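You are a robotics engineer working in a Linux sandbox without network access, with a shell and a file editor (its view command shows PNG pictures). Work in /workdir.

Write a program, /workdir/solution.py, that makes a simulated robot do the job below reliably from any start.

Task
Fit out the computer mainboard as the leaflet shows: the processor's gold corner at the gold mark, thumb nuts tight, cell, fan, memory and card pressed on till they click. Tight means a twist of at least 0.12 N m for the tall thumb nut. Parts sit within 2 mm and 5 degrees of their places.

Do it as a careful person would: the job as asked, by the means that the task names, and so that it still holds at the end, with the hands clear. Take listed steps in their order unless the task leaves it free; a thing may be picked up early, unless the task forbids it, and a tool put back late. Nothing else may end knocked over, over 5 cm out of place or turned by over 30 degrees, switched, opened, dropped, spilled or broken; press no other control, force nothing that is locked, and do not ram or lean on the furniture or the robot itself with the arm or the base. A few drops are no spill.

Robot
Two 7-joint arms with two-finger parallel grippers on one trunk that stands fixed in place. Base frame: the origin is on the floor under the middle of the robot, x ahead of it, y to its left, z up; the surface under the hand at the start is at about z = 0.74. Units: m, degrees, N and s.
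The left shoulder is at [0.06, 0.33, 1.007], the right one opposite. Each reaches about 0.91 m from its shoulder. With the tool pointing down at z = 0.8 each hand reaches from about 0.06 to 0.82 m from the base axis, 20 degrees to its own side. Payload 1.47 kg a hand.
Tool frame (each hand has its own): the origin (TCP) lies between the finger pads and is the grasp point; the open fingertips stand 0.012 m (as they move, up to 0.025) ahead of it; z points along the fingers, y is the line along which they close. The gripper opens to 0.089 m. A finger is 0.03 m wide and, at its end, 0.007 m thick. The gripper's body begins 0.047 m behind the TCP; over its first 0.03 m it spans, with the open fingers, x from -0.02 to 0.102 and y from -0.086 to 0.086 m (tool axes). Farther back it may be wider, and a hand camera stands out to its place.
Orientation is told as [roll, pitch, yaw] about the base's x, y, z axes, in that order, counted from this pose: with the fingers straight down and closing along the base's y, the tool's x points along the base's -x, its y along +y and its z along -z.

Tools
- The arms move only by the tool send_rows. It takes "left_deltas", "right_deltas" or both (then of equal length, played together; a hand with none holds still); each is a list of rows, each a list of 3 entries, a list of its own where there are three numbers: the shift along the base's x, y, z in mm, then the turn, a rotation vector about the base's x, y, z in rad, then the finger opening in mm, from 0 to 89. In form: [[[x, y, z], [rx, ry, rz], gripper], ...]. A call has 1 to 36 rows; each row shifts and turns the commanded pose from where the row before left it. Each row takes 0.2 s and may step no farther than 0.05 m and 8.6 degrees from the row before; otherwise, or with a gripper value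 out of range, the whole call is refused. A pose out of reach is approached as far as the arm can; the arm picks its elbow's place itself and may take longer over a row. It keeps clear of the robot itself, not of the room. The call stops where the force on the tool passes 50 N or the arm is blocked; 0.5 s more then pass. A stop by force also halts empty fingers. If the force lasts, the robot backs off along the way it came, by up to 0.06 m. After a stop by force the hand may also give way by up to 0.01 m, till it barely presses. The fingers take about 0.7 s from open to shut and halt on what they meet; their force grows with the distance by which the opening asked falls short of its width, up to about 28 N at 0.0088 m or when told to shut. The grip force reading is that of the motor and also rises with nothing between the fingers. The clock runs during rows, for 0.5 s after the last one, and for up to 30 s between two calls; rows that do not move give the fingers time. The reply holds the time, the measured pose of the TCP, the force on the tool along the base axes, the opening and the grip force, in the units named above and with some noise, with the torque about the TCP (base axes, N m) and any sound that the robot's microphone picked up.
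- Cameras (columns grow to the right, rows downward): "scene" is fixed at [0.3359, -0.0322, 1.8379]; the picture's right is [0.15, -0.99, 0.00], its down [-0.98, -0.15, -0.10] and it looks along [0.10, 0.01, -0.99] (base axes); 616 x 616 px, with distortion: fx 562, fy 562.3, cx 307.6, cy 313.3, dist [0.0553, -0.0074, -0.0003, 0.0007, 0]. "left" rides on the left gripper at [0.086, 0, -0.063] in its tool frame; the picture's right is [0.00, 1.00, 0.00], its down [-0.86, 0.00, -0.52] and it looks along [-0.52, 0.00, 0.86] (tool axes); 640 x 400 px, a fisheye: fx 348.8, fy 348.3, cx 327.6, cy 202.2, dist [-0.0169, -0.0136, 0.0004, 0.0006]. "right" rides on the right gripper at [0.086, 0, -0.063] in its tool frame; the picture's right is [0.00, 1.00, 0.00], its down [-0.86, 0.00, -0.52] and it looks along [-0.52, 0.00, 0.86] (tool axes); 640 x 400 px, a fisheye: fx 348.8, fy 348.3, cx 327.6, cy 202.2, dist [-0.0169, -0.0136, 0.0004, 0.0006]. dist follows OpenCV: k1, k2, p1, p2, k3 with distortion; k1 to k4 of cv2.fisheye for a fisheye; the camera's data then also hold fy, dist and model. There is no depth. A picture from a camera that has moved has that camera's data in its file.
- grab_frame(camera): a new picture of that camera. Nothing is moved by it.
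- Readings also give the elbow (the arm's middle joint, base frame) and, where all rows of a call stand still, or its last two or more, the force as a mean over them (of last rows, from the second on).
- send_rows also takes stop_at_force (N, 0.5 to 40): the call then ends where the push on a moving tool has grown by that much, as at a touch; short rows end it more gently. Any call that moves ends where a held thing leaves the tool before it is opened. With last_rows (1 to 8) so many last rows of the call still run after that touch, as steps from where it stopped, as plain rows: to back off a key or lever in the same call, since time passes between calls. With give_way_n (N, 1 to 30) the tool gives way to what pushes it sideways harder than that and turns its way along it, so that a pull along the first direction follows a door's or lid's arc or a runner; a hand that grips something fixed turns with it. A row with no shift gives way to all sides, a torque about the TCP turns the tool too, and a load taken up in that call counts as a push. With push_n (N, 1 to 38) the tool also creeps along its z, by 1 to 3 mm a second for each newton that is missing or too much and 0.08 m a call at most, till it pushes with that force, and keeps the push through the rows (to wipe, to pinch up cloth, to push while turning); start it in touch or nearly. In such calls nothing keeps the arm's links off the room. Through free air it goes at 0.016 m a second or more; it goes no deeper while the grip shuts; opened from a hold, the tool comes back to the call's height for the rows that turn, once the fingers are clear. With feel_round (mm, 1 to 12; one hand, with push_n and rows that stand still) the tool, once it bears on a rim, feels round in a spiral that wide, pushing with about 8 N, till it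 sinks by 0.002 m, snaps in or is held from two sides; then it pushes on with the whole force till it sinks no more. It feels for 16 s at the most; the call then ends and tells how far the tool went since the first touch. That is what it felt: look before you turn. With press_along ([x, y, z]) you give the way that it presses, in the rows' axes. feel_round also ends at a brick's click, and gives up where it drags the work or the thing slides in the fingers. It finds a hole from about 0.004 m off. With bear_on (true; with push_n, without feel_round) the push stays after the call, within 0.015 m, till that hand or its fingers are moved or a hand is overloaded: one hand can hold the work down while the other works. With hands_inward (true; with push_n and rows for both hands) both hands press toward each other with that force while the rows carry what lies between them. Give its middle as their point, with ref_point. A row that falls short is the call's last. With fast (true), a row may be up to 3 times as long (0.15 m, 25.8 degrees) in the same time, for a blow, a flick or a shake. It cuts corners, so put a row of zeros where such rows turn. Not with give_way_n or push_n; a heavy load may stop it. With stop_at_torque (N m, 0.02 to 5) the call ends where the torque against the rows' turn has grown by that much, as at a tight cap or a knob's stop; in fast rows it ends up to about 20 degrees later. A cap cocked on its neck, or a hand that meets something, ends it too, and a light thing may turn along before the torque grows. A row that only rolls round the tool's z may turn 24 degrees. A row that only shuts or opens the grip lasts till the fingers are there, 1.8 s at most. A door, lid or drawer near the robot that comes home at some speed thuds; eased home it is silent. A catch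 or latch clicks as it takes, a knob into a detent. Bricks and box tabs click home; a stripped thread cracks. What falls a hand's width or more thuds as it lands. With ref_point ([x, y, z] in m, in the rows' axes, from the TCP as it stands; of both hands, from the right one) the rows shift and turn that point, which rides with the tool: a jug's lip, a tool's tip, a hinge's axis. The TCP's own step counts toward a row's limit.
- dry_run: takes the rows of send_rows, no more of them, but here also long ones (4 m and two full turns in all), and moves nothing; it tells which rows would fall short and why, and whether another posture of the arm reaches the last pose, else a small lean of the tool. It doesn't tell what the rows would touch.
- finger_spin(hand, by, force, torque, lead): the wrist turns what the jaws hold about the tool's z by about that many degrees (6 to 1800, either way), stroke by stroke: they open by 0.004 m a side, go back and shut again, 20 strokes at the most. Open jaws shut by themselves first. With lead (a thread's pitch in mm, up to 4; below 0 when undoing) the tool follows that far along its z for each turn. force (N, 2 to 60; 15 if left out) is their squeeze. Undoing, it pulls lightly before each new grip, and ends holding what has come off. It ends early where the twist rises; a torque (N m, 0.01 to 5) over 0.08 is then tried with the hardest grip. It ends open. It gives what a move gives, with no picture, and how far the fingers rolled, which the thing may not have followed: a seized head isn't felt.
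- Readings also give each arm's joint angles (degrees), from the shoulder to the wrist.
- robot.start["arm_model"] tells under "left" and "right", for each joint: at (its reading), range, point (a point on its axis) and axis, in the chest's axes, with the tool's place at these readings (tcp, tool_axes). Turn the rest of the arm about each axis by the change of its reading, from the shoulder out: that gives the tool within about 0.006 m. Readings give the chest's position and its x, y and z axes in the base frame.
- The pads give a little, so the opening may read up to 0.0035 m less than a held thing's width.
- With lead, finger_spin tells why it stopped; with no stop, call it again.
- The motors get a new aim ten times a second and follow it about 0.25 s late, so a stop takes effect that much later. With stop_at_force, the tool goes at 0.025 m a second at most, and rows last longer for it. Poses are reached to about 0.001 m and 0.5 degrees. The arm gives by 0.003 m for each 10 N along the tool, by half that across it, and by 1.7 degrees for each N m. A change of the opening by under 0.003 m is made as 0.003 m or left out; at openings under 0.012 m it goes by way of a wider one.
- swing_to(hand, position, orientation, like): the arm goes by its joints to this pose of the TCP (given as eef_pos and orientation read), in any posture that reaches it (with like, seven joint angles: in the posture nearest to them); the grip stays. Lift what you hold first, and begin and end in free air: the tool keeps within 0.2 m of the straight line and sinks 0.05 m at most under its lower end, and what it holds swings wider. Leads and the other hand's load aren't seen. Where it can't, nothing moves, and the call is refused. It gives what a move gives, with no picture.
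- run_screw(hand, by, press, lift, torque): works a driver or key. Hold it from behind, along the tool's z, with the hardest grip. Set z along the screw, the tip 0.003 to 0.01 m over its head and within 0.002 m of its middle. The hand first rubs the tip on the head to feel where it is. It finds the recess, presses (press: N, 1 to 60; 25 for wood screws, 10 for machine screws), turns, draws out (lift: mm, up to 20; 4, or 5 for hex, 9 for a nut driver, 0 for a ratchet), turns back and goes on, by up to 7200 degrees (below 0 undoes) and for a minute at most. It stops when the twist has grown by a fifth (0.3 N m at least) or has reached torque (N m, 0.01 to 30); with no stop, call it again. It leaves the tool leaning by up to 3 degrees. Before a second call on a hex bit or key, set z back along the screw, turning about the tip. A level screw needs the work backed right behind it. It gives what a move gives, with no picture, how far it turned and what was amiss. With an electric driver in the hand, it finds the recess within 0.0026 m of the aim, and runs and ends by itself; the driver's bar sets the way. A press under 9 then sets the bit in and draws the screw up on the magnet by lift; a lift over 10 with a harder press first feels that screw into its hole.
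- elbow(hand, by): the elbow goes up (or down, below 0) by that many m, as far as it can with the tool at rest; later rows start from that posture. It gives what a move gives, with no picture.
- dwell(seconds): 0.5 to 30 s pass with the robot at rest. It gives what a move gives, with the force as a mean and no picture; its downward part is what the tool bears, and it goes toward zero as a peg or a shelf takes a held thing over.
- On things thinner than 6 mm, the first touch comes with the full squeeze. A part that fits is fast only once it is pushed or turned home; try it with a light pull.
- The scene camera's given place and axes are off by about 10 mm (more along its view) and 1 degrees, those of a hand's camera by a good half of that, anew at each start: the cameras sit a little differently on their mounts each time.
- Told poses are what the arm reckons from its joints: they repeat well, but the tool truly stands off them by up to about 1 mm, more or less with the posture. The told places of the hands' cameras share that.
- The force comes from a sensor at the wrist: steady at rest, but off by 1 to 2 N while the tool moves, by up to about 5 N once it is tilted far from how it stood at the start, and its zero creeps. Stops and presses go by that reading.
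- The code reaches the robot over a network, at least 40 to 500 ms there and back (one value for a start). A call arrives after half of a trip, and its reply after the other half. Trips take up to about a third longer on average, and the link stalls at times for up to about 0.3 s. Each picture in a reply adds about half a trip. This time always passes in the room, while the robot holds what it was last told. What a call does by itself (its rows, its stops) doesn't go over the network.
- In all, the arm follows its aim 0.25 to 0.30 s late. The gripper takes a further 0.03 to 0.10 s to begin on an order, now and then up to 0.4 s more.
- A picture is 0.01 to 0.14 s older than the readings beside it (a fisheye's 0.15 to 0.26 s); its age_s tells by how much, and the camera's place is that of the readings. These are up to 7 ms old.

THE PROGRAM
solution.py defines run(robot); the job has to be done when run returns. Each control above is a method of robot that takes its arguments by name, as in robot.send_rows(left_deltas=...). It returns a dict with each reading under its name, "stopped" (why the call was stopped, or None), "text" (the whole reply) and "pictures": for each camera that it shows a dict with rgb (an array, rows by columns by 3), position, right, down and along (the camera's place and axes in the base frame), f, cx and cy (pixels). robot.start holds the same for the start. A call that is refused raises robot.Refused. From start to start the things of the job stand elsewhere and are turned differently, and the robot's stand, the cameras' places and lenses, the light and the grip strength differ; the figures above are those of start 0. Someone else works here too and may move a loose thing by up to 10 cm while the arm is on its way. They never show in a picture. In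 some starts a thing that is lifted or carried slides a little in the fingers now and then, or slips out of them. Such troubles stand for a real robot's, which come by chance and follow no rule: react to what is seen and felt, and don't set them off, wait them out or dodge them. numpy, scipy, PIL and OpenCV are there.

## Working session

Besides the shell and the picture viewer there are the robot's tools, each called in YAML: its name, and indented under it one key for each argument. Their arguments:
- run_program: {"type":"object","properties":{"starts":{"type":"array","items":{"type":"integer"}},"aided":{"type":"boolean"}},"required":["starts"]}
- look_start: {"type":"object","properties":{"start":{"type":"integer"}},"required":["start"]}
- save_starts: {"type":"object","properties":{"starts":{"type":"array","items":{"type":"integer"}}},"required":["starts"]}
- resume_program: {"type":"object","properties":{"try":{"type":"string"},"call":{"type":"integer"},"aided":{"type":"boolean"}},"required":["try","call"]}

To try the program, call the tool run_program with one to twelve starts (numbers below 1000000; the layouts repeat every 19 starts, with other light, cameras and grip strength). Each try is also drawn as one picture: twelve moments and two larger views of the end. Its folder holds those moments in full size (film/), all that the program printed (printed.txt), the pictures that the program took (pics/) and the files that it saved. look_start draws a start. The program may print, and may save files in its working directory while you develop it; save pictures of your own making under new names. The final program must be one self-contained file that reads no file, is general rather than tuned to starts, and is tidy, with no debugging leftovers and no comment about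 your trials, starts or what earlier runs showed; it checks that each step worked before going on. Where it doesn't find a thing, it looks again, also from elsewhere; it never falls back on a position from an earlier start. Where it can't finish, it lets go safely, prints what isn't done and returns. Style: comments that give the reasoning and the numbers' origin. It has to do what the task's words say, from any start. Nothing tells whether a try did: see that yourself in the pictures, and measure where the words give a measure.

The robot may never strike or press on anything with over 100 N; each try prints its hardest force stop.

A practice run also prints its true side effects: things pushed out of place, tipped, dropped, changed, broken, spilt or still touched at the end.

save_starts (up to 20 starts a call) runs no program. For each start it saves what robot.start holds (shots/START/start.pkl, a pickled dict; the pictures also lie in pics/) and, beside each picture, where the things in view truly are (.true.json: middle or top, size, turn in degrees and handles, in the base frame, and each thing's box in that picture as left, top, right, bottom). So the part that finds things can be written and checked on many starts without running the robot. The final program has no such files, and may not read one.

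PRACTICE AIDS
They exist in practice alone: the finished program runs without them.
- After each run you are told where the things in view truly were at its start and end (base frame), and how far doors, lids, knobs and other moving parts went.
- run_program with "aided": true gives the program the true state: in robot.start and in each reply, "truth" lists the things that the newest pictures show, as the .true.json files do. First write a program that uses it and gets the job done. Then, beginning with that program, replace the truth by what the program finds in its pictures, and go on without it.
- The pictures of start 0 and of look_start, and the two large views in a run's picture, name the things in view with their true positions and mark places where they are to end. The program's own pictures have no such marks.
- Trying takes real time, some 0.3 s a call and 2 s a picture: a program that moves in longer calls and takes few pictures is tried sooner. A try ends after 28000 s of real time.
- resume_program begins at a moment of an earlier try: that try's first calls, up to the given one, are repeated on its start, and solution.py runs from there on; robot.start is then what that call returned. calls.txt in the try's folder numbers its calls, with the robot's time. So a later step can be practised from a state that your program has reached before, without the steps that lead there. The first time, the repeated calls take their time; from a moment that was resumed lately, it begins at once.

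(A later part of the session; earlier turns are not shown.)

```bash
cd /workdir; ls; wc -l src/*; cat solution.py; cat exp.py; cat dev.py; cat rec.py
```

```text
__pycache__
ba.py
ba_left.pkl
base.py
cal0.pkl
cal5.pkl
cal6.pkl
dev.py
exp.py
g1.py
g2.py
g3.py
g4.py
geo.py
kin.py
lg
main.py
mont.py
pics
rec.py
runs
shots
solution.py
src
start0
t1.py
t10.py
t2.py
t3.py
t4.py
t5.py
t6.py
t7.py
t8.py
t9.py
v
v_left.pkl
xr.npy
   83 src/10_geometry.py
  269 src/20_vision.py
   97 src/30_models.py
  143 src/40_arm.py
   69 src/45_calibrate.py
  661 total
import sys; sys.path.insert(0,'/workdir')
from exp import *
def run(robot):
    t0=time.time()
    r,L,R,V=begin(robot)
    log('wall',time.strftime('%H:%M:%S'))
    pickle.dump({k:v for k,v in robot.start.items()},open('start.pkl','wb'))
    park={'left':at([330,380,980],0),'right':at([330,-320,980],0)}
    known={}
    def note():
        for t in r.truth or []:
            L_=known.setdefault(t['name'],[])
            if not any(norm(np.subtract(t['centre'],u['centre']))<.01 for u in L_): L_.append(t)
    note()
    L.jaws=R.jaws=20
    for a,o in ((L,R),(R,L)):
        o.swing(park[o.name]); side=1 if a is L else -1
        a.swing(overhead(560,side*40+30,1080)); a.set_jaws(20); v=a.look('overview'); note()
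        B=board_in(v); log('board',None if B is None else ps(B))
        S=[(v.tool,inv(v.pose)@B)]; used=[v]; a.camera.mount,B=hand_and_eye(S,levelled(B))
        p=apply(B,[0,0,95])-[25,0,0]; b=bearing(a,p)
        for i,y in enumerate((45,130,-45,-130)):
            T=at(p,b+y)
            if np.isnan(a.chain.solve(T)).any(): log('unreachable'); continue
            a.swing(T); a.send(a.still(1)); v=a.look('cal'); P=board_near(v,B,24); log('  near',None if P is None else (place_of(P)-place_of(B)).round(1))
            if P is None: continue
            S.append((v.tool,inv(v.pose)@P)); used.append(v); a.camera.mount,B=hand_and_eye(S,B)
        B,s=polish(a.camera,used,B,3); log('cal',a.name,ps(B),s,place_of(inv(STATED_MOUNT)@a.camera.mount))
        for x,y in ([(740,100),(780,380),(600,380),(380,400),(380,100)] if a is L else [(760,-280),(580,-280),(380,-200)]):
            a.swing(overhead(x,y,1000)); a.send(a.still(1)); a.look('survey'); note()
        pickle.dump((a.camera.mount,B),open('cal_%s.pkl'%a.name,'wb'))
    log('survey done',time.time()-t0)
    R.swing(park['right'])
    for a in (L,R):
        for name in (['processor','coin cell','nylon spacer','tall thumb nut'] if a is L else ['finned heat sink','square fan','memory stick','network card']):
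            for t in list(known.get(name,[]))[:4]:
                p=np.array(t['centre'])*1000; p[2]=t['foot_top_z'][1]*1000+62; p[0]=min(p[0],780)
                if p[1]<-380: p[1]=-380
                for lean in (10,25,40):
                    T=at(p,bearing(a,p),lean)@shift(x=-10)
                    if not np.isnan(a.chain.solve(T)).any() and apply(T,[106,0,-47])[0]<790+(apply(T,[106,0,-47])[2]-740)*.55: break
                else: log('skip',name); continue
                if a.pose[2,3]<850: a.move(shift(z=870-a.pose[2,3])@a.pose)
                a.swing(shift(z=max(0,870-T[2,3]))@T); a.move(T); a.look(name)
        a.move(shift(z=60)@a.pose); a.swing(park[a.name])
    log('done',time.time()-t0,time.strftime('%H:%M:%S'))
from dev import *
from rec import *
import os
class X: pass
def begin(robot,cal=None):
    r=Rec(robot); L,R=Arm(r,'left'),Arm(r,'right')
    views=[]
    for a in (L,R):
        if cal: a.camera.mount=pickle.load(open(cal,'rb'))[a.name][0]
        def look(tag='',a=a):
            v=Arm.look(a); v.tag=tag; v.hand=a.name; v.truth=r.truth; pickle.dump(v,open('view%03d.pkl'%len(views),'wb')); views.append(v); return v
        a.look=look
    return r,L,R,views
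def load(run):
    d=glob.glob('/workdir/runs/%03d_*'%run)[0]
    return [pickle.load(open(f,'rb')) for f in sorted(glob.glob(d+'/view*.pkl'))]
def bearing(a,p):
    d=np.array(p[:2])-a.chain.shoulder[:2]; return np.degrees(np.arctan2(d[1],d[0]))
def at(p,yaw,lean=0): return shift(*p)@hand(yaw,lean)
def orbit(a,p,yaws,h=60,tag='',lean=0):
    b=bearing(a,p)
    for i,y in enumerate(yaws):
        T=at([p[0],p[1],p[2]+h],b+y,lean)
        if i==0: a.swing(T); a.move(T)
        else: a.move(T)
        a.look(tag)
SH={'processor':processor_shape(),'coin cell':cell_shape(),'nylon spacer':spacer_shape(),'finned heat sink':sink_shape(),'square fan':fan_shape(),'tall thumb nut':nut_shape(),'memory stick':stick_shape(),'network card':card_shape()}
def ps(p): return '%s yaw %.1f tilt %.1f'%(place_of(p).round(1),yaw_of(p),tilt_of(p))
def travel(a,T,z=900):
    "up, swing, down"
    if a.pose[2,3]<z-15: a.move(shift(z=z-a.pose[2,3])@a.pose)
    a.swing(shift(z=max(0,z-T[2,3]))@T); a.move(T)
def fit(a,shape,pose,spread,tag='',reaches=(14,8,5,3,2)):
    v=a.look(tag); p,s=refine(shape,[v],pose,spread,reaches); log('  fit',tag,ps(p),'share %.2f'%s,'moved',(place_of(p)-place_of(pose)).round(1)); return p,v
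def board(a,B,tag='board'): return fit(a,BOARD,B,[5,5,.3,0.02,0.02,3],tag)
def truth(r,name):
    for t in r.truth or []:
        if t['name']==name: log('  truth',{k:t[k] for k in t if k not in('size','box')})
def grasp(p,yaw,width,lean=0,depth=0):
    "fingertips reach depth beyond p"
    return shift(*p)@hand(yaw,lean)@shift(z=depth-tip_z(width))
def inhand(a,shape,H,v,spread=(1.5,.2,.5,.5,2,.5)):
    x,c=adjust([(v,shape,lambda x:inv(v.camera.mount)@shift(*place_of(H))@step(x)@shift(*-place_of(H))@H)],spread,(6,4,3,2))
    log('  in hand',x.round(2),c); return shift(*place_of(H))@step(x)@shift(*-place_of(H))@H
def find_nut(v,c):
    best=max((refine(SH['tall thumb nut'],[v],shift(*c)@turn(z=d)@turn(y=83.6)@shift(z=-22.5),[4,4,1,3,3,15],(14,8,5,3,2))[::-1] for d in range(0,360,20)),key=lambda a:a[0])
    log('  nut',ps(best[1]),'share %.2f'%best[0]); return best[1]
def nut_dir(N): return np.degrees(np.arctan2(N[1,2],N[0,2]))
import glob,pickle,sys,copy,time
src=''.join(open(f).read() for f in sorted(glob.glob('/workdir/src/*.py')))
open('/workdir/main.py','w').write(src)
sys.path.insert(0,'/workdir')
from main import *
import main
from PIL import Image
np.set_printoptions(precision=2,suppress=True,linewidth=170)
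def save(path,im): Image.fromarray(np.ascontiguousarray(np.clip(im,0,255).astype(np.uint8))).save(path)
def tile(ims,cols):
    h=max(i.shape[0] for i in ims); w=max(i.shape[1] for i in ims)
    W=np.zeros((h*((len(ims)+cols-1)//cols),w*cols,3),np.uint8)
    for j,i in enumerate(ims):
        if i.ndim==2: i=np.dstack([i]*3)
        W[(j//cols)*h:(j//cols)*h+i.shape[0],(j%cols)*w:(j%cols)*w+i.shape[1]]=np.clip(i,0,255)
    return W
def draw(view,items,scale=2,crop=None,size=None,label=''):
    """items: (shape,pose) in base frame; green=match, red=miss"""
    pts=[];res=[]
    for shape,pose in items:
        pieces,px,nr=view.outline(shape,inv(view.pose)@pose,fingers=not hasattr(shape,'is_gripper'))
        if not len(pieces): continue
        off,st=view.edges_near(pieces,px,nr,2); ok=np.clip(st/CLEAR_EDGE-0.5,0,1)*np.clip(2-1.4*np.abs(off),0,1)>0.5
        res.append((px,nr,ok)); pts.append(px)
    x0,y0,x1,y1=0,0,640,400
    if crop is not None and pts:
        P=np.vstack(pts); c=(P.min(0)+P.max(0))/2; h=max((P.max(0)-P.min(0)).max()/2+crop,20)
        x0,y0,x1,y1=int(c[0]-h),int(c[1]-h),int(c[0]-h)+int(2*h),int(c[1]-h)+int(2*h)
    if size: scale=size/(x1-x0)
    M=np.array([[scale,0,-x0*scale],[0,scale,-y0*scale]],float)
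    im=cv2.warpAffine(view.raw,M,(int((x1-x0)*scale),int((y1-y0)*scale)),flags=cv2.INTER_CUBIC)
    for px,nr,ok in res:
        for p,n,o in zip(px,nr,ok):
            q=(p-[x0,y0])*scale; t=n[::-1]*[1,-1]*1.5
            cv2.line(im,tuple(np.int32((q-t)*16)),tuple(np.int32((q+t)*16)),(0,255,0) if o else (255,0,255),1,cv2.LINE_AA,4)
    cv2.putText(im,label,(3,14),0,0.45,(255,255,0))
    return im
from scipy.optimize import least_squares
def fitdims(make,p0,vp,reaches=(4,3,2,2),sig=2.0,fixed=()):
    """make(p)->Shape with constant piece count; vp: list of (view, pose)"""
    p=np.array(p0,float); p0=p.copy(); n0=len(make(p).pieces)
    for reach in reaches:
        S=make(p); base=S.pieces[:,0].copy(); J=[]
        for i in range(len(p)):
            for e in (0.01,-0.01):
                q=p.copy(); q[i]+=e; T=make(q)
                if len(T.pieces)==len(base): break
            J.append((T.pieces[:,0]-base)/e)
        J=np.array(J); key={tuple(pc.ravel()):i for i,pc in enumerate(S.pieces)}
        F=[]
        for v,pose in vp:
            rel=inv(v.pose)@pose; pc,px,nr=v.outline(S,rel,fingers=not hasattr(S,'is_gripper'))
            if not len(pc): continue
            off,st=v.edges_near(pc,px,nr,reach); ok=st>CLEAR_EDGE; idx=np.array([key[tuple(a.ravel())] for a in pc])[ok]
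            F.append((v,rel,idx,(px+off[:,None]*nr)[ok],nr[ok]))
        def f(d):
            P=base+np.einsum('i,inj->nj',d,J)
            return np.concatenate([np.sum((v.pixels(apply(rel,P[idx]))-e)*nr,1) for v,rel,idx,e,nr in F]+[(p+d-p0)/np.where(np.isin(np.arange(len(p)),fixed),0.001,sig)*0.3])
        r=least_squares(f,np.zeros(len(p)),loss='cauchy',f_scale=0.4); p=p+r.x
    return p,np.median(np.abs(r.fun)),len(r.fun)
def ortho(view,pose,x0,x1,y0,y1,res=0.25,grid=10,label=''):
    """plane z=0 of pose; x right, y up"""
    u,w=np.meshgrid(np.arange(x0,x1,res),np.arange(y1,y0,-res))
    P=apply(inv(view.pose)@pose,np.stack([u,w,0*u],-1)); px=view.pixels(P).astype(np.float32)
    im=cv2.remap(view.raw,px[...,0],px[...,1],cv2.INTER_CUBIC)
    if grid:
        for x in np.arange(np.ceil(x0/grid)*grid,x1,grid):
            for y in np.arange(np.ceil(y0/grid)*grid,y1,grid):
                c=(int(round((x-x0)/res)),int(round((y1-y)/res))); cv2.drawMarker(im,c,(255,0,255) if x and y else (0,255,255),cv2.MARKER_CROSS,4)
    cv2.putText(im,label,(3,14),0,0.45,(255,255,0))
    return im
def zsweep(views,pose,x,y,r,z0,z1,dz=0.2):
    best=[]
    for z in np.arange(z0,z1,dz):
        ps=[ortho(v,pose@shift(z=z),x-r,x+r,y-r,y+r,0.3,0).astype(float) for v in views]
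        ps=[p-p.mean((0,1)) for p in ps]; ps=np.array([p.ravel()/norm(p) for p in ps]); n=len(ps)
        best.append((round(((ps@ps.T).sum()-n)/(n*n-n),2),round(z,1)))
    m=max(b[0] for b in best)
    return m,round(np.mean([b[1] for b in best if b[0]==m]),1)
import pickle,numpy as np,time
def log(*a):
    with open('log.txt','a') as f: print(*a,file=f)
class Rec:
    """logs the calls of a development run"""
    def __init__(s,robot):
        s.r=robot; s.Refused=robot.Refused; s.start=dict(robot.start); s.n=0; s.pics=0; s.truth=robot.start.get('truth')
        if 'arm_model' not in s.start:
            st=pickle.load(open('/workdir/shots/0/start.pkl','rb')); s.start['arm_model']=st['arm_model']; log('no arm model')
    def __getattr__(s,k):
        f=getattr(s.r,k)
        def call(**kw):
            s.n+=1; t=time.time()
            try: r=f(**kw)
            except s.Refused as e: log('#%d'%s.n,k,'REFUSED',e); raise
            if r.get('truth'): s.truth=r['truth']
            if k=='grab_frame': log('#%d'%s.n,'pic',kw['camera']); return r
            n=kw.get('hand') or ('left' if 'left_deltas' in kw else 'right'); rows=kw.get(n+'_deltas')
            arg={a:b for a,b in kw.items() if 'deltas' not in a and a not in('hand','position','orientation','like')}
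            what='%d rows %s %.0fdeg g%.1f'%(len(rows),np.round(np.sum([x[0] for x in rows],0),1),np.degrees(np.linalg.norm(np.sum([x[1] for x in rows],0))),rows[-1][2]) if rows else ''
            extra=[l for l in r['text'].split('\n') if l and not l.startswith(('left_','right_','chest','clock','stops so','left joints','right joints'))]
            extra=[l.replace('the force on the tool changed by as much as was asked','FORCE').split('; the commanded pose')[0] for l in extra]
            if n+'_eef_pos' in r:
                log('#%d t=%.0f'%(s.n,r['clock']),n[0].upper(),k[:5],what,arg or '','->',np.round(np.array(r[n+'_eef_pos'])*1000,1).tolist(),r[n+'_orientation'],'F',r[n+'_ft_force'],'T',r[n+'_wrist_torque'],'o%.1f'%(r[n+'_opening']*1000),r[n+'_finger_force'],'q',np.round(r[n+'_joint angles']).astype(int).tolist(),extra or '','(%.1fs)'%(time.time()-t))
            else: log('#%d'%s.n,k,extra)
            return r
        return call
```

```bash
cd /workdir; cat src/10_geometry.py src/20_vision.py
```

```text
import itertools

import cv2
import numpy as np
from numpy.linalg import inv, norm
from scipy.optimize import least_squares
from scipy.spatial.transform import Rotation

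# ---------------------------------------------------------------------------
# Poses: 4 x 4 matrices, in mm; angles in degrees
# ---------------------------------------------------------------------------

UP = np.array([0.0, 0.0, 1.0])


def shift(x=0.0, y=0.0, z=0.0):
    pose = np.eye(4)
    pose[:3, 3] = x, y, z
    return pose


def turn(x=0.0, y=0.0, z=0.0):
    """The turn with this rotation vector."""
    pose = np.eye(4)
    pose[:3, :3] = cv2.Rodrigues(np.radians([x, y, z], dtype=float))[0]
    return pose


def step(six):
    return shift(*six[:3]) @ turn(*six[3:6])


def apply(pose, points):
    return np.asarray(points, float) @ pose[:3, :3].T + pose[:3, 3]


def place_of(pose):
    return pose[:3, 3].copy()


def yaw_of(pose):
    return np.degrees(np.arctan2(pose[1, 0], pose[0, 0]))


def tilt_of(pose):
    """How far the pose's z stands from the vertical."""
    return np.degrees(np.arccos(np.clip(pose[2, 2], -1, 1)))


def turn_between(a, b):
    """The rotation vector (rad, base axes) that takes the axes of a to those of b."""
    return Rotation.from_matrix(b[:3, :3] @ a[:3, :3].T).as_rotvec()


def apart(a, b):
    """The distance and the angle between two poses."""
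    return norm(a[:3, 3] - b[:3, 3]), np.degrees(norm(turn_between(a, b)))


def wrapped(angle, period=360):
    return (angle + period / 2) % period - period / 2


def unit(vectors):
    vectors = np.asarray(vectors, float)
    return vectors / np.maximum(norm(vectors, axis=-1, keepdims=True), 1e-9)


def box(x0, x1, y0, y1, z0, z1):
    return np.array([[x0, y0, z0], [x1, y1, z1]], float)


def hidden(points, eye, boxes):
    """Which points have one of the boxes between them and the eye (all in the boxes' frame)."""
    if not len(boxes):
        return np.zeros(len(points), bool)
    ray = eye - points
    ray[np.abs(ray) < 1e-6] = 1e-6
    cuts = (np.asarray(boxes)[:, :, None] - points) / ray
    enters, leaves = cuts.min(1).max(-1), cuts.max(1).min(-1)
    return ((enters < leaves) & (leaves > 0) & (enters < 1)).any(0)


# ---------------------------------------------------------------------------
# Seeing: edge models, fitted to the pictures of the hand cameras
# ---------------------------------------------------------------------------

# How the inside of an outline differs from what lies round it, as weights of red, green
# and blue. The hues sum to zero, so shade and shadow don't count. ANY takes every change.
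LIGHT, DARK = unit([1, 1, 1]), unit([-1, -1, -1])
GREEN, GOLD = unit([-1, 1, 0]), unit([1, 0, -1])
BLUE, RED = unit([-1, 0, 1]), unit([2, -1, -1])
ANY = np.zeros(3)


def rect(x0, x1, y0, y1):
    return [(x0, y0), (x1, y0), (x1, y1), (x0, y1)]


def square(x, y, half):
    return rect(x - half, x + half, y - half, y + half)


def circle(x, y, radius, sides=24):
    angles = np.arange(sides) * 2 * np.pi / sides
    return np.c_[np.cos(angles), np.sin(angles)] * radius * 1.004 + (x, y)


class Shape:
    """A thing as short pieces of edge, and as boxes that hide edges and stand in the way."""

    def __init__(self, *boxes):
        self.boxes = list(boxes)
        # A piece: place, direction, outward direction, its two faces' normals, contrast.
        self.pieces = np.zeros((0, 6, 3))

    def edge(self, a, b, outward, face, other_face, contrast, spacing):
        a, b = np.asarray(a, float), np.asarray(b, float)
        count = max(1, round(norm(b - a) / spacing))
        pieces = np.tile(np.array([a, unit(b - a), unit(outward), face, other_face, contrast]), (count, 1, 1))
        pieces[:, 0] += (np.arange(count)[:, None] + 0.5) / count * (b - a)
        self.pieces = np.concatenate([self.pieces, pieces])
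        return self

    def patch(self, outline, z, contrast, spacing=2.0):
        """A flat mark that faces +z. Outlines run anticlockwise."""
        for a, b in zip(outline, np.roll(outline, -1, 0)):
            side = unit([b[1] - a[1], a[0] - b[0], 0])
            self.edge([*a, z], [*b, z], side, UP, np.zeros(3), contrast, spacing)
        return self

    def prism(self, outline, z0, z1, contrast, spacing=2.0):
        """A body of one colour; only its silhouette is looked for."""
        following = np.roll(outline, -1, 0)
        sides = [unit([b[1] - a[1], a[0] - b[0], 0]) for a, b in zip(outline, following)]
        for a, b, side, before in zip(outline, following, sides, np.roll(sides, 1, 0)):
            self.edge([*a, z1], [*b, z1], side + UP, UP, side, contrast, spacing)
            self.edge([*a, z0], [*b, z0], side - UP, -UP, side, contrast, spacing)
            if z1 - z0 > 2 * spacing:
                self.edge([*a, z0], [*a, z1], side + before, before, side, contrast, spacing)
        return self

    def add(self, other, pose):
        """Takes in another shape, put at this pose."""
        pieces = other.pieces.copy()
        pieces[:, :5] = pieces[:, :5] @ pose[:3, :3].T
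        pieces[:, 0] += pose[:3, 3]
        self.pieces = np.concatenate([self.pieces, pieces])
        for corners in other.boxes:
            corners = apply(pose, list(itertools.product(*corners.T)))
            self.boxes.append(np.array([corners.min(0), corners.max(0)]))
        return self

    def seen_from(self, eye):
        """The pieces that show as an outline: one of their faces is turned to the eye, one not."""
        to_eye = unit(eye - self.pieces[:, 0])
        facing = np.einsum('nkj,nj->nk', self.pieces[:, 3:5], to_eye) > 0
        pieces = self.pieces[facing[:, 0] != facing[:, 1]]
        # The boxes are shrunk a little so that they don't hide their own edges.
        shrunk = [b + np.minimum(0.7, (b[1] - b[0]) / 2.5) * [[1], [-1]] for b in self.boxes]
        return pieces[~hidden(pieces[:, 0], eye, shrunk)]


def tip_z(opening):
    """How far the fingertips stand ahead of the TCP. They swing on 55 mm links, which gives
    the stated 12 mm when open and 25 mm at the most."""
    return np.sqrt(55.0 ** 2 - (opening / 2 - 8.9) ** 2) - 30.04


class View:
    """A picture of a hand camera, with the tool's pose and the opening at that moment."""

    def __init__(self, picture, tool, opening, camera):
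        self.tool, self.opening, self.camera = tool, opening, camera
        self.raw = picture['rgb']
        self.focus = np.array([picture['f'], picture.get('fy', picture['f'])])
        self.centre = np.array([picture['cx'], picture['cy']])
        self.dist = np.asarray(picture['dist'], float)[:4]
        self.size = np.array(self.raw.shape[1::-1])
        tip, half = tip_z(opening), opening / 2
        finger = [box(-17, 17, half - 1.5, half + 11, -30, tip + 1.5), box(-20, 20, half - 5, half + 30, -60, tip - 36)]
        self.fingers = finger + [b[::-1] * [-1, -1, 1] * 1.0 for b in finger]
        self._smooth = {}

    @property
    def pose(self):
        return self.tool @ self.camera.mount

    def rgb(self, blur=0.7):
        if blur not in self._smooth:
            self._smooth[blur] = cv2.GaussianBlur(self.raw.astype(np.float32), (0, 0), blur)
        return self._smooth[blur] * self.camera.balance

    def pixels(self, points):
        """Points in the camera's frame to pixels (the fisheye model of OpenCV)."""
        off_axis = np.hypot(points[..., 0], points[..., 1])
        angle = np.minimum(np.arctan2(off_axis, points[..., 2]), 1.4)
        bent = angle * np.polyval([*self.dist[::-1], 1], angle ** 2)
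        return points[..., :2] * (bent / np.maximum(off_axis, 1e-9))[..., None] * self.focus + self.centre

    def shows(self, points, margin=4, fingers=True):
        """Which points (camera frame) lie in the picture and not behind a finger."""
        pixels = self.pixels(points)
        # The lens leaves the picture's corners black, from a radius of about 1.03 f on.
        inside = ((pixels > margin) & (pixels < self.size - 1 - margin)).all(-1)
        inside &= norm((pixels - self.centre) / self.focus, axis=-1) < 1.0
        if fingers:
            mount = self.camera.mount
            inside &= ~hidden(apply(mount, points), place_of(mount), self.fingers)
        return inside

    def sample(self, pixels, blur=0.7):
        pixels = pixels.astype(np.float32)
        return cv2.remap(self.rgb(blur), pixels[..., 0], pixels[..., 1], cv2.INTER_LINEAR, None, cv2.BORDER_REPLICATE)

    def colours(self, points):
        """The colours at those of the points (base frame) that the picture shows."""
        points = apply(inv(self.pose), points)
        points = points[self.shows(points)]
        return self.sample(self.pixels(points)[None])[0] if len(points) else np.zeros((0, 3))

    def plan(self, grid):
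        """The picture laid onto a grid of points (base frame), and where it shows them."""
        points = apply(inv(self.pose), grid)
        return self.sample(self.pixels(points)), self.shows(points.reshape(-1, 3)).reshape(grid.shape[:2])

    def outline(self, shape, relative, fingers=True):
        """The visible pieces of a shape at this pose in the camera's frame: the pieces, their
        pixels, and their outward normals in the picture."""
        pieces = shape.seen_from(place_of(inv(relative)))
        pieces = pieces[self.shows(apply(relative, pieces[:, 0]), fingers=fingers)]
        here, ahead, outside = (self.pixels(apply(relative, pieces[:, 0] + 0.2 * d))
                                for d in (0, pieces[:, 1], pieces[:, 2]))
        normal = unit(ahead - here)[:, ::-1] * [1, -1]
        normal *= np.sign(np.sum(normal * (outside - here), 1))[:, None]
        return pieces, here, normal

    def edges_near(self, pieces, pixels, normal, reach):
        """For each piece the offset (px, along its normal) and the strength of the best edge."""
        offsets = np.arange(-reach - 2, reach + 3)
        line = pixels[:, None] + offsets[:, None] * normal[:, None]
        across = normal[:, None, ::-1] * [1, -1]
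        profile = sum(self.sample(line + k * across) for k in (-1, 0, 1)) / 3
        strength = contrast_of(profile[:, :-2], profile[:, 2:], pieces[:, None, 5], relative=False)
        level = profile.mean((1, 2))[:, None] + 40
        before, middle, after = strength[:, :-2], strength[:, 1:-1], strength[:, 2:]
        peak = (middle >= before) & (middle > after)
        # Among clear edges the nearest wins; a faint one must be much nearer.
        merit = peak * np.clip(middle / level, 0, 0.3) ** 0.5 * np.exp(-0.5 * (offsets[2:-2] / (0.7 * reach)) ** 2)
        best = np.arange(len(pieces)), merit.argmax(1)
        curve = np.minimum(before[best] - 2 * middle[best] + after[best], -1e-6)
        fine = np.clip(0.5 * (before[best] - after[best]) / curve, -0.5, 0.5)
        return offsets[2:-2][best[1]] + fine, (middle * peak / level)[best]


def contrast_of(inside, outside, weights, relative=True):
    change = inside - outside
    contrast = np.where(weights.any(-1), np.sum(change * weights, -1), 0.8 * norm(change, axis=-1))
    return contrast / ((inside + outside).mean(-1) / 2 + 40) if relative else contrast


CLEAR_EDGE = 0.06  # relative contrast over 2 px; grain and the mats' shading stay under half of it


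def adjust(sightings, spread, reaches=(8, 5, 3, 2)):
    """Finds the unknowns that lay model edges best on picture edges.

    A sighting is (view, shape, relative), where relative(unknowns) is the shape's pose in the
    camera's frame. The unknowns start at zero and are expected within their spread.
    Returns them, and for each sighting the count of visible pieces and of those that match.
    """
    spread = np.asarray(spread, float)
    x = np.zeros(len(spread))
    free = np.flatnonzero(spread)
    for reach in reaches:
        found = []
        for view, shape, relative in sightings:
            pieces, pixels, normal = view.outline(shape, relative(x))
            if len(pieces):
                offset, strength = view.edges_near(pieces, pixels, normal, reach)
                found.append((view, relative, pieces[:, 0], pixels + offset[:, None] * normal, normal, strength))
        if not found:
            return x, np.zeros((len(sightings), 2))

        def misses(x):
            return np.concatenate([np.sum((view.pixels(apply(relative(x), points)) - edge) * normal, 1)
                                   for view, relative, points, edge, normal, _ in found])

        strength = np.concatenate([f[5] for f in found])
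        trust = np.clip(strength / CLEAR_EDGE - 0.5, 0, 1)
        miss = misses(x)
        slopes = np.stack([(misses(x + 0.01 * np.eye(len(x))[i]) - miss) / 0.01 for i in free], 1)
        # Neighbouring pieces err together, so each counts as if good to about 2 px.
        prior, change = 4 / spread[free] ** 2, np.zeros(len(free))
        for scale in np.geomspace(reach, 0.2 * reach + 0.1, 6):
            weight = trust / (1 + ((miss + slopes @ change) / scale) ** 2) ** 1.5
            change = np.linalg.solve(slopes.T @ (slopes * weight[:, None]) + np.diag(prior),
                                     -slopes.T @ (weight * miss) - prior * x[free])
        x[free] += change
    return x, np.array([matches(view, shape, relative(x)) for view, shape, relative in sightings])


def matches(view, shape, relative):
    """The count of the shape's visible pieces, and of those with a clear edge within a pixel."""
    pieces, pixels, normal = view.outline(shape, relative)
    if not len(pieces):
        return 0, 0
    offset, strength = view.edges_near(pieces, pixels, normal, 2)
    return len(pieces), np.sum(np.clip(strength / CLEAR_EDGE - 0.5, 0, 1) * np.clip(2 - 1.4 * np.abs(offset), 0, 1))


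def share(counts):
    """The share of matching pieces; a handful of them proves nothing."""
    visible, matching = np.sum(counts, 0)
    return matching / max(visible, 25)


def refine(shape, views, pose, spread, reaches=(8, 5, 3, 2)):
    """The best pose near this one, and its share of matching edges. The spread (three shifts,
    three turns) counts along the base's axes, round the pose's origin."""
    origin = shift(*place_of(pose))
    axes = inv(origin) @ pose
    sightings = [(view, shape, lambda x, before=inv(view.pose) @ origin: before @ step(x) @ axes) for view in views]
    x, counts = adjust(sightings, spread, reaches)
    return origin @ step(x) @ axes, share(counts)


def sweep(shape, view, pose, offsets, slack):
    """How well the shape's outline fits (1 at best) at this pose moved by each of the level
    offsets. An edge may be off by about the slack (mm)."""
    to_camera = inv(view.pose)
    pieces, pixels, normal = view.outline(shape, to_camera @ pose)
    if len(pieces) < 10:
        return np.zeros(len(offsets))
    some = np.linspace(0, len(pieces) - 1, min(len(pieces), 70)).astype(int)
    pieces, pixels, normal = pieces[some], pixels[some], normal[some]
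    # Over a few centimetres the pixels follow the offsets in proportion.
    points = apply(to_camera @ pose, pieces[:, 0])
    slopes = np.array([view.pixels(points + to_camera[:3, k]) - pixels for k in (0, 1)])
    moved = pixels + np.tensordot(offsets, slopes, 1)
    reach = max(1.3, slack * np.median(norm(slopes, axis=-1)))
    blur = max(0.7, round(reach) / 2)
    contrast = contrast_of(view.sample(moved - reach * normal, blur), view.sample(moved + reach * normal, blur), pieces[:, 5])
    return np.clip(contrast / (2 * CLEAR_EDGE), -0.5, 1).mean(1)


def lattice(x0, x1, y0, y1, pitch):
    return np.stack(np.meshgrid(np.arange(x0, x1 + 1e-6, pitch), np.arange(y0, y1 + 1e-6, pitch), indexing='ij'), -1)


def at_height(places, z):
    return np.concatenate([places, np.broadcast_to(z, places.shape[:-1])[..., None]], -1)
```

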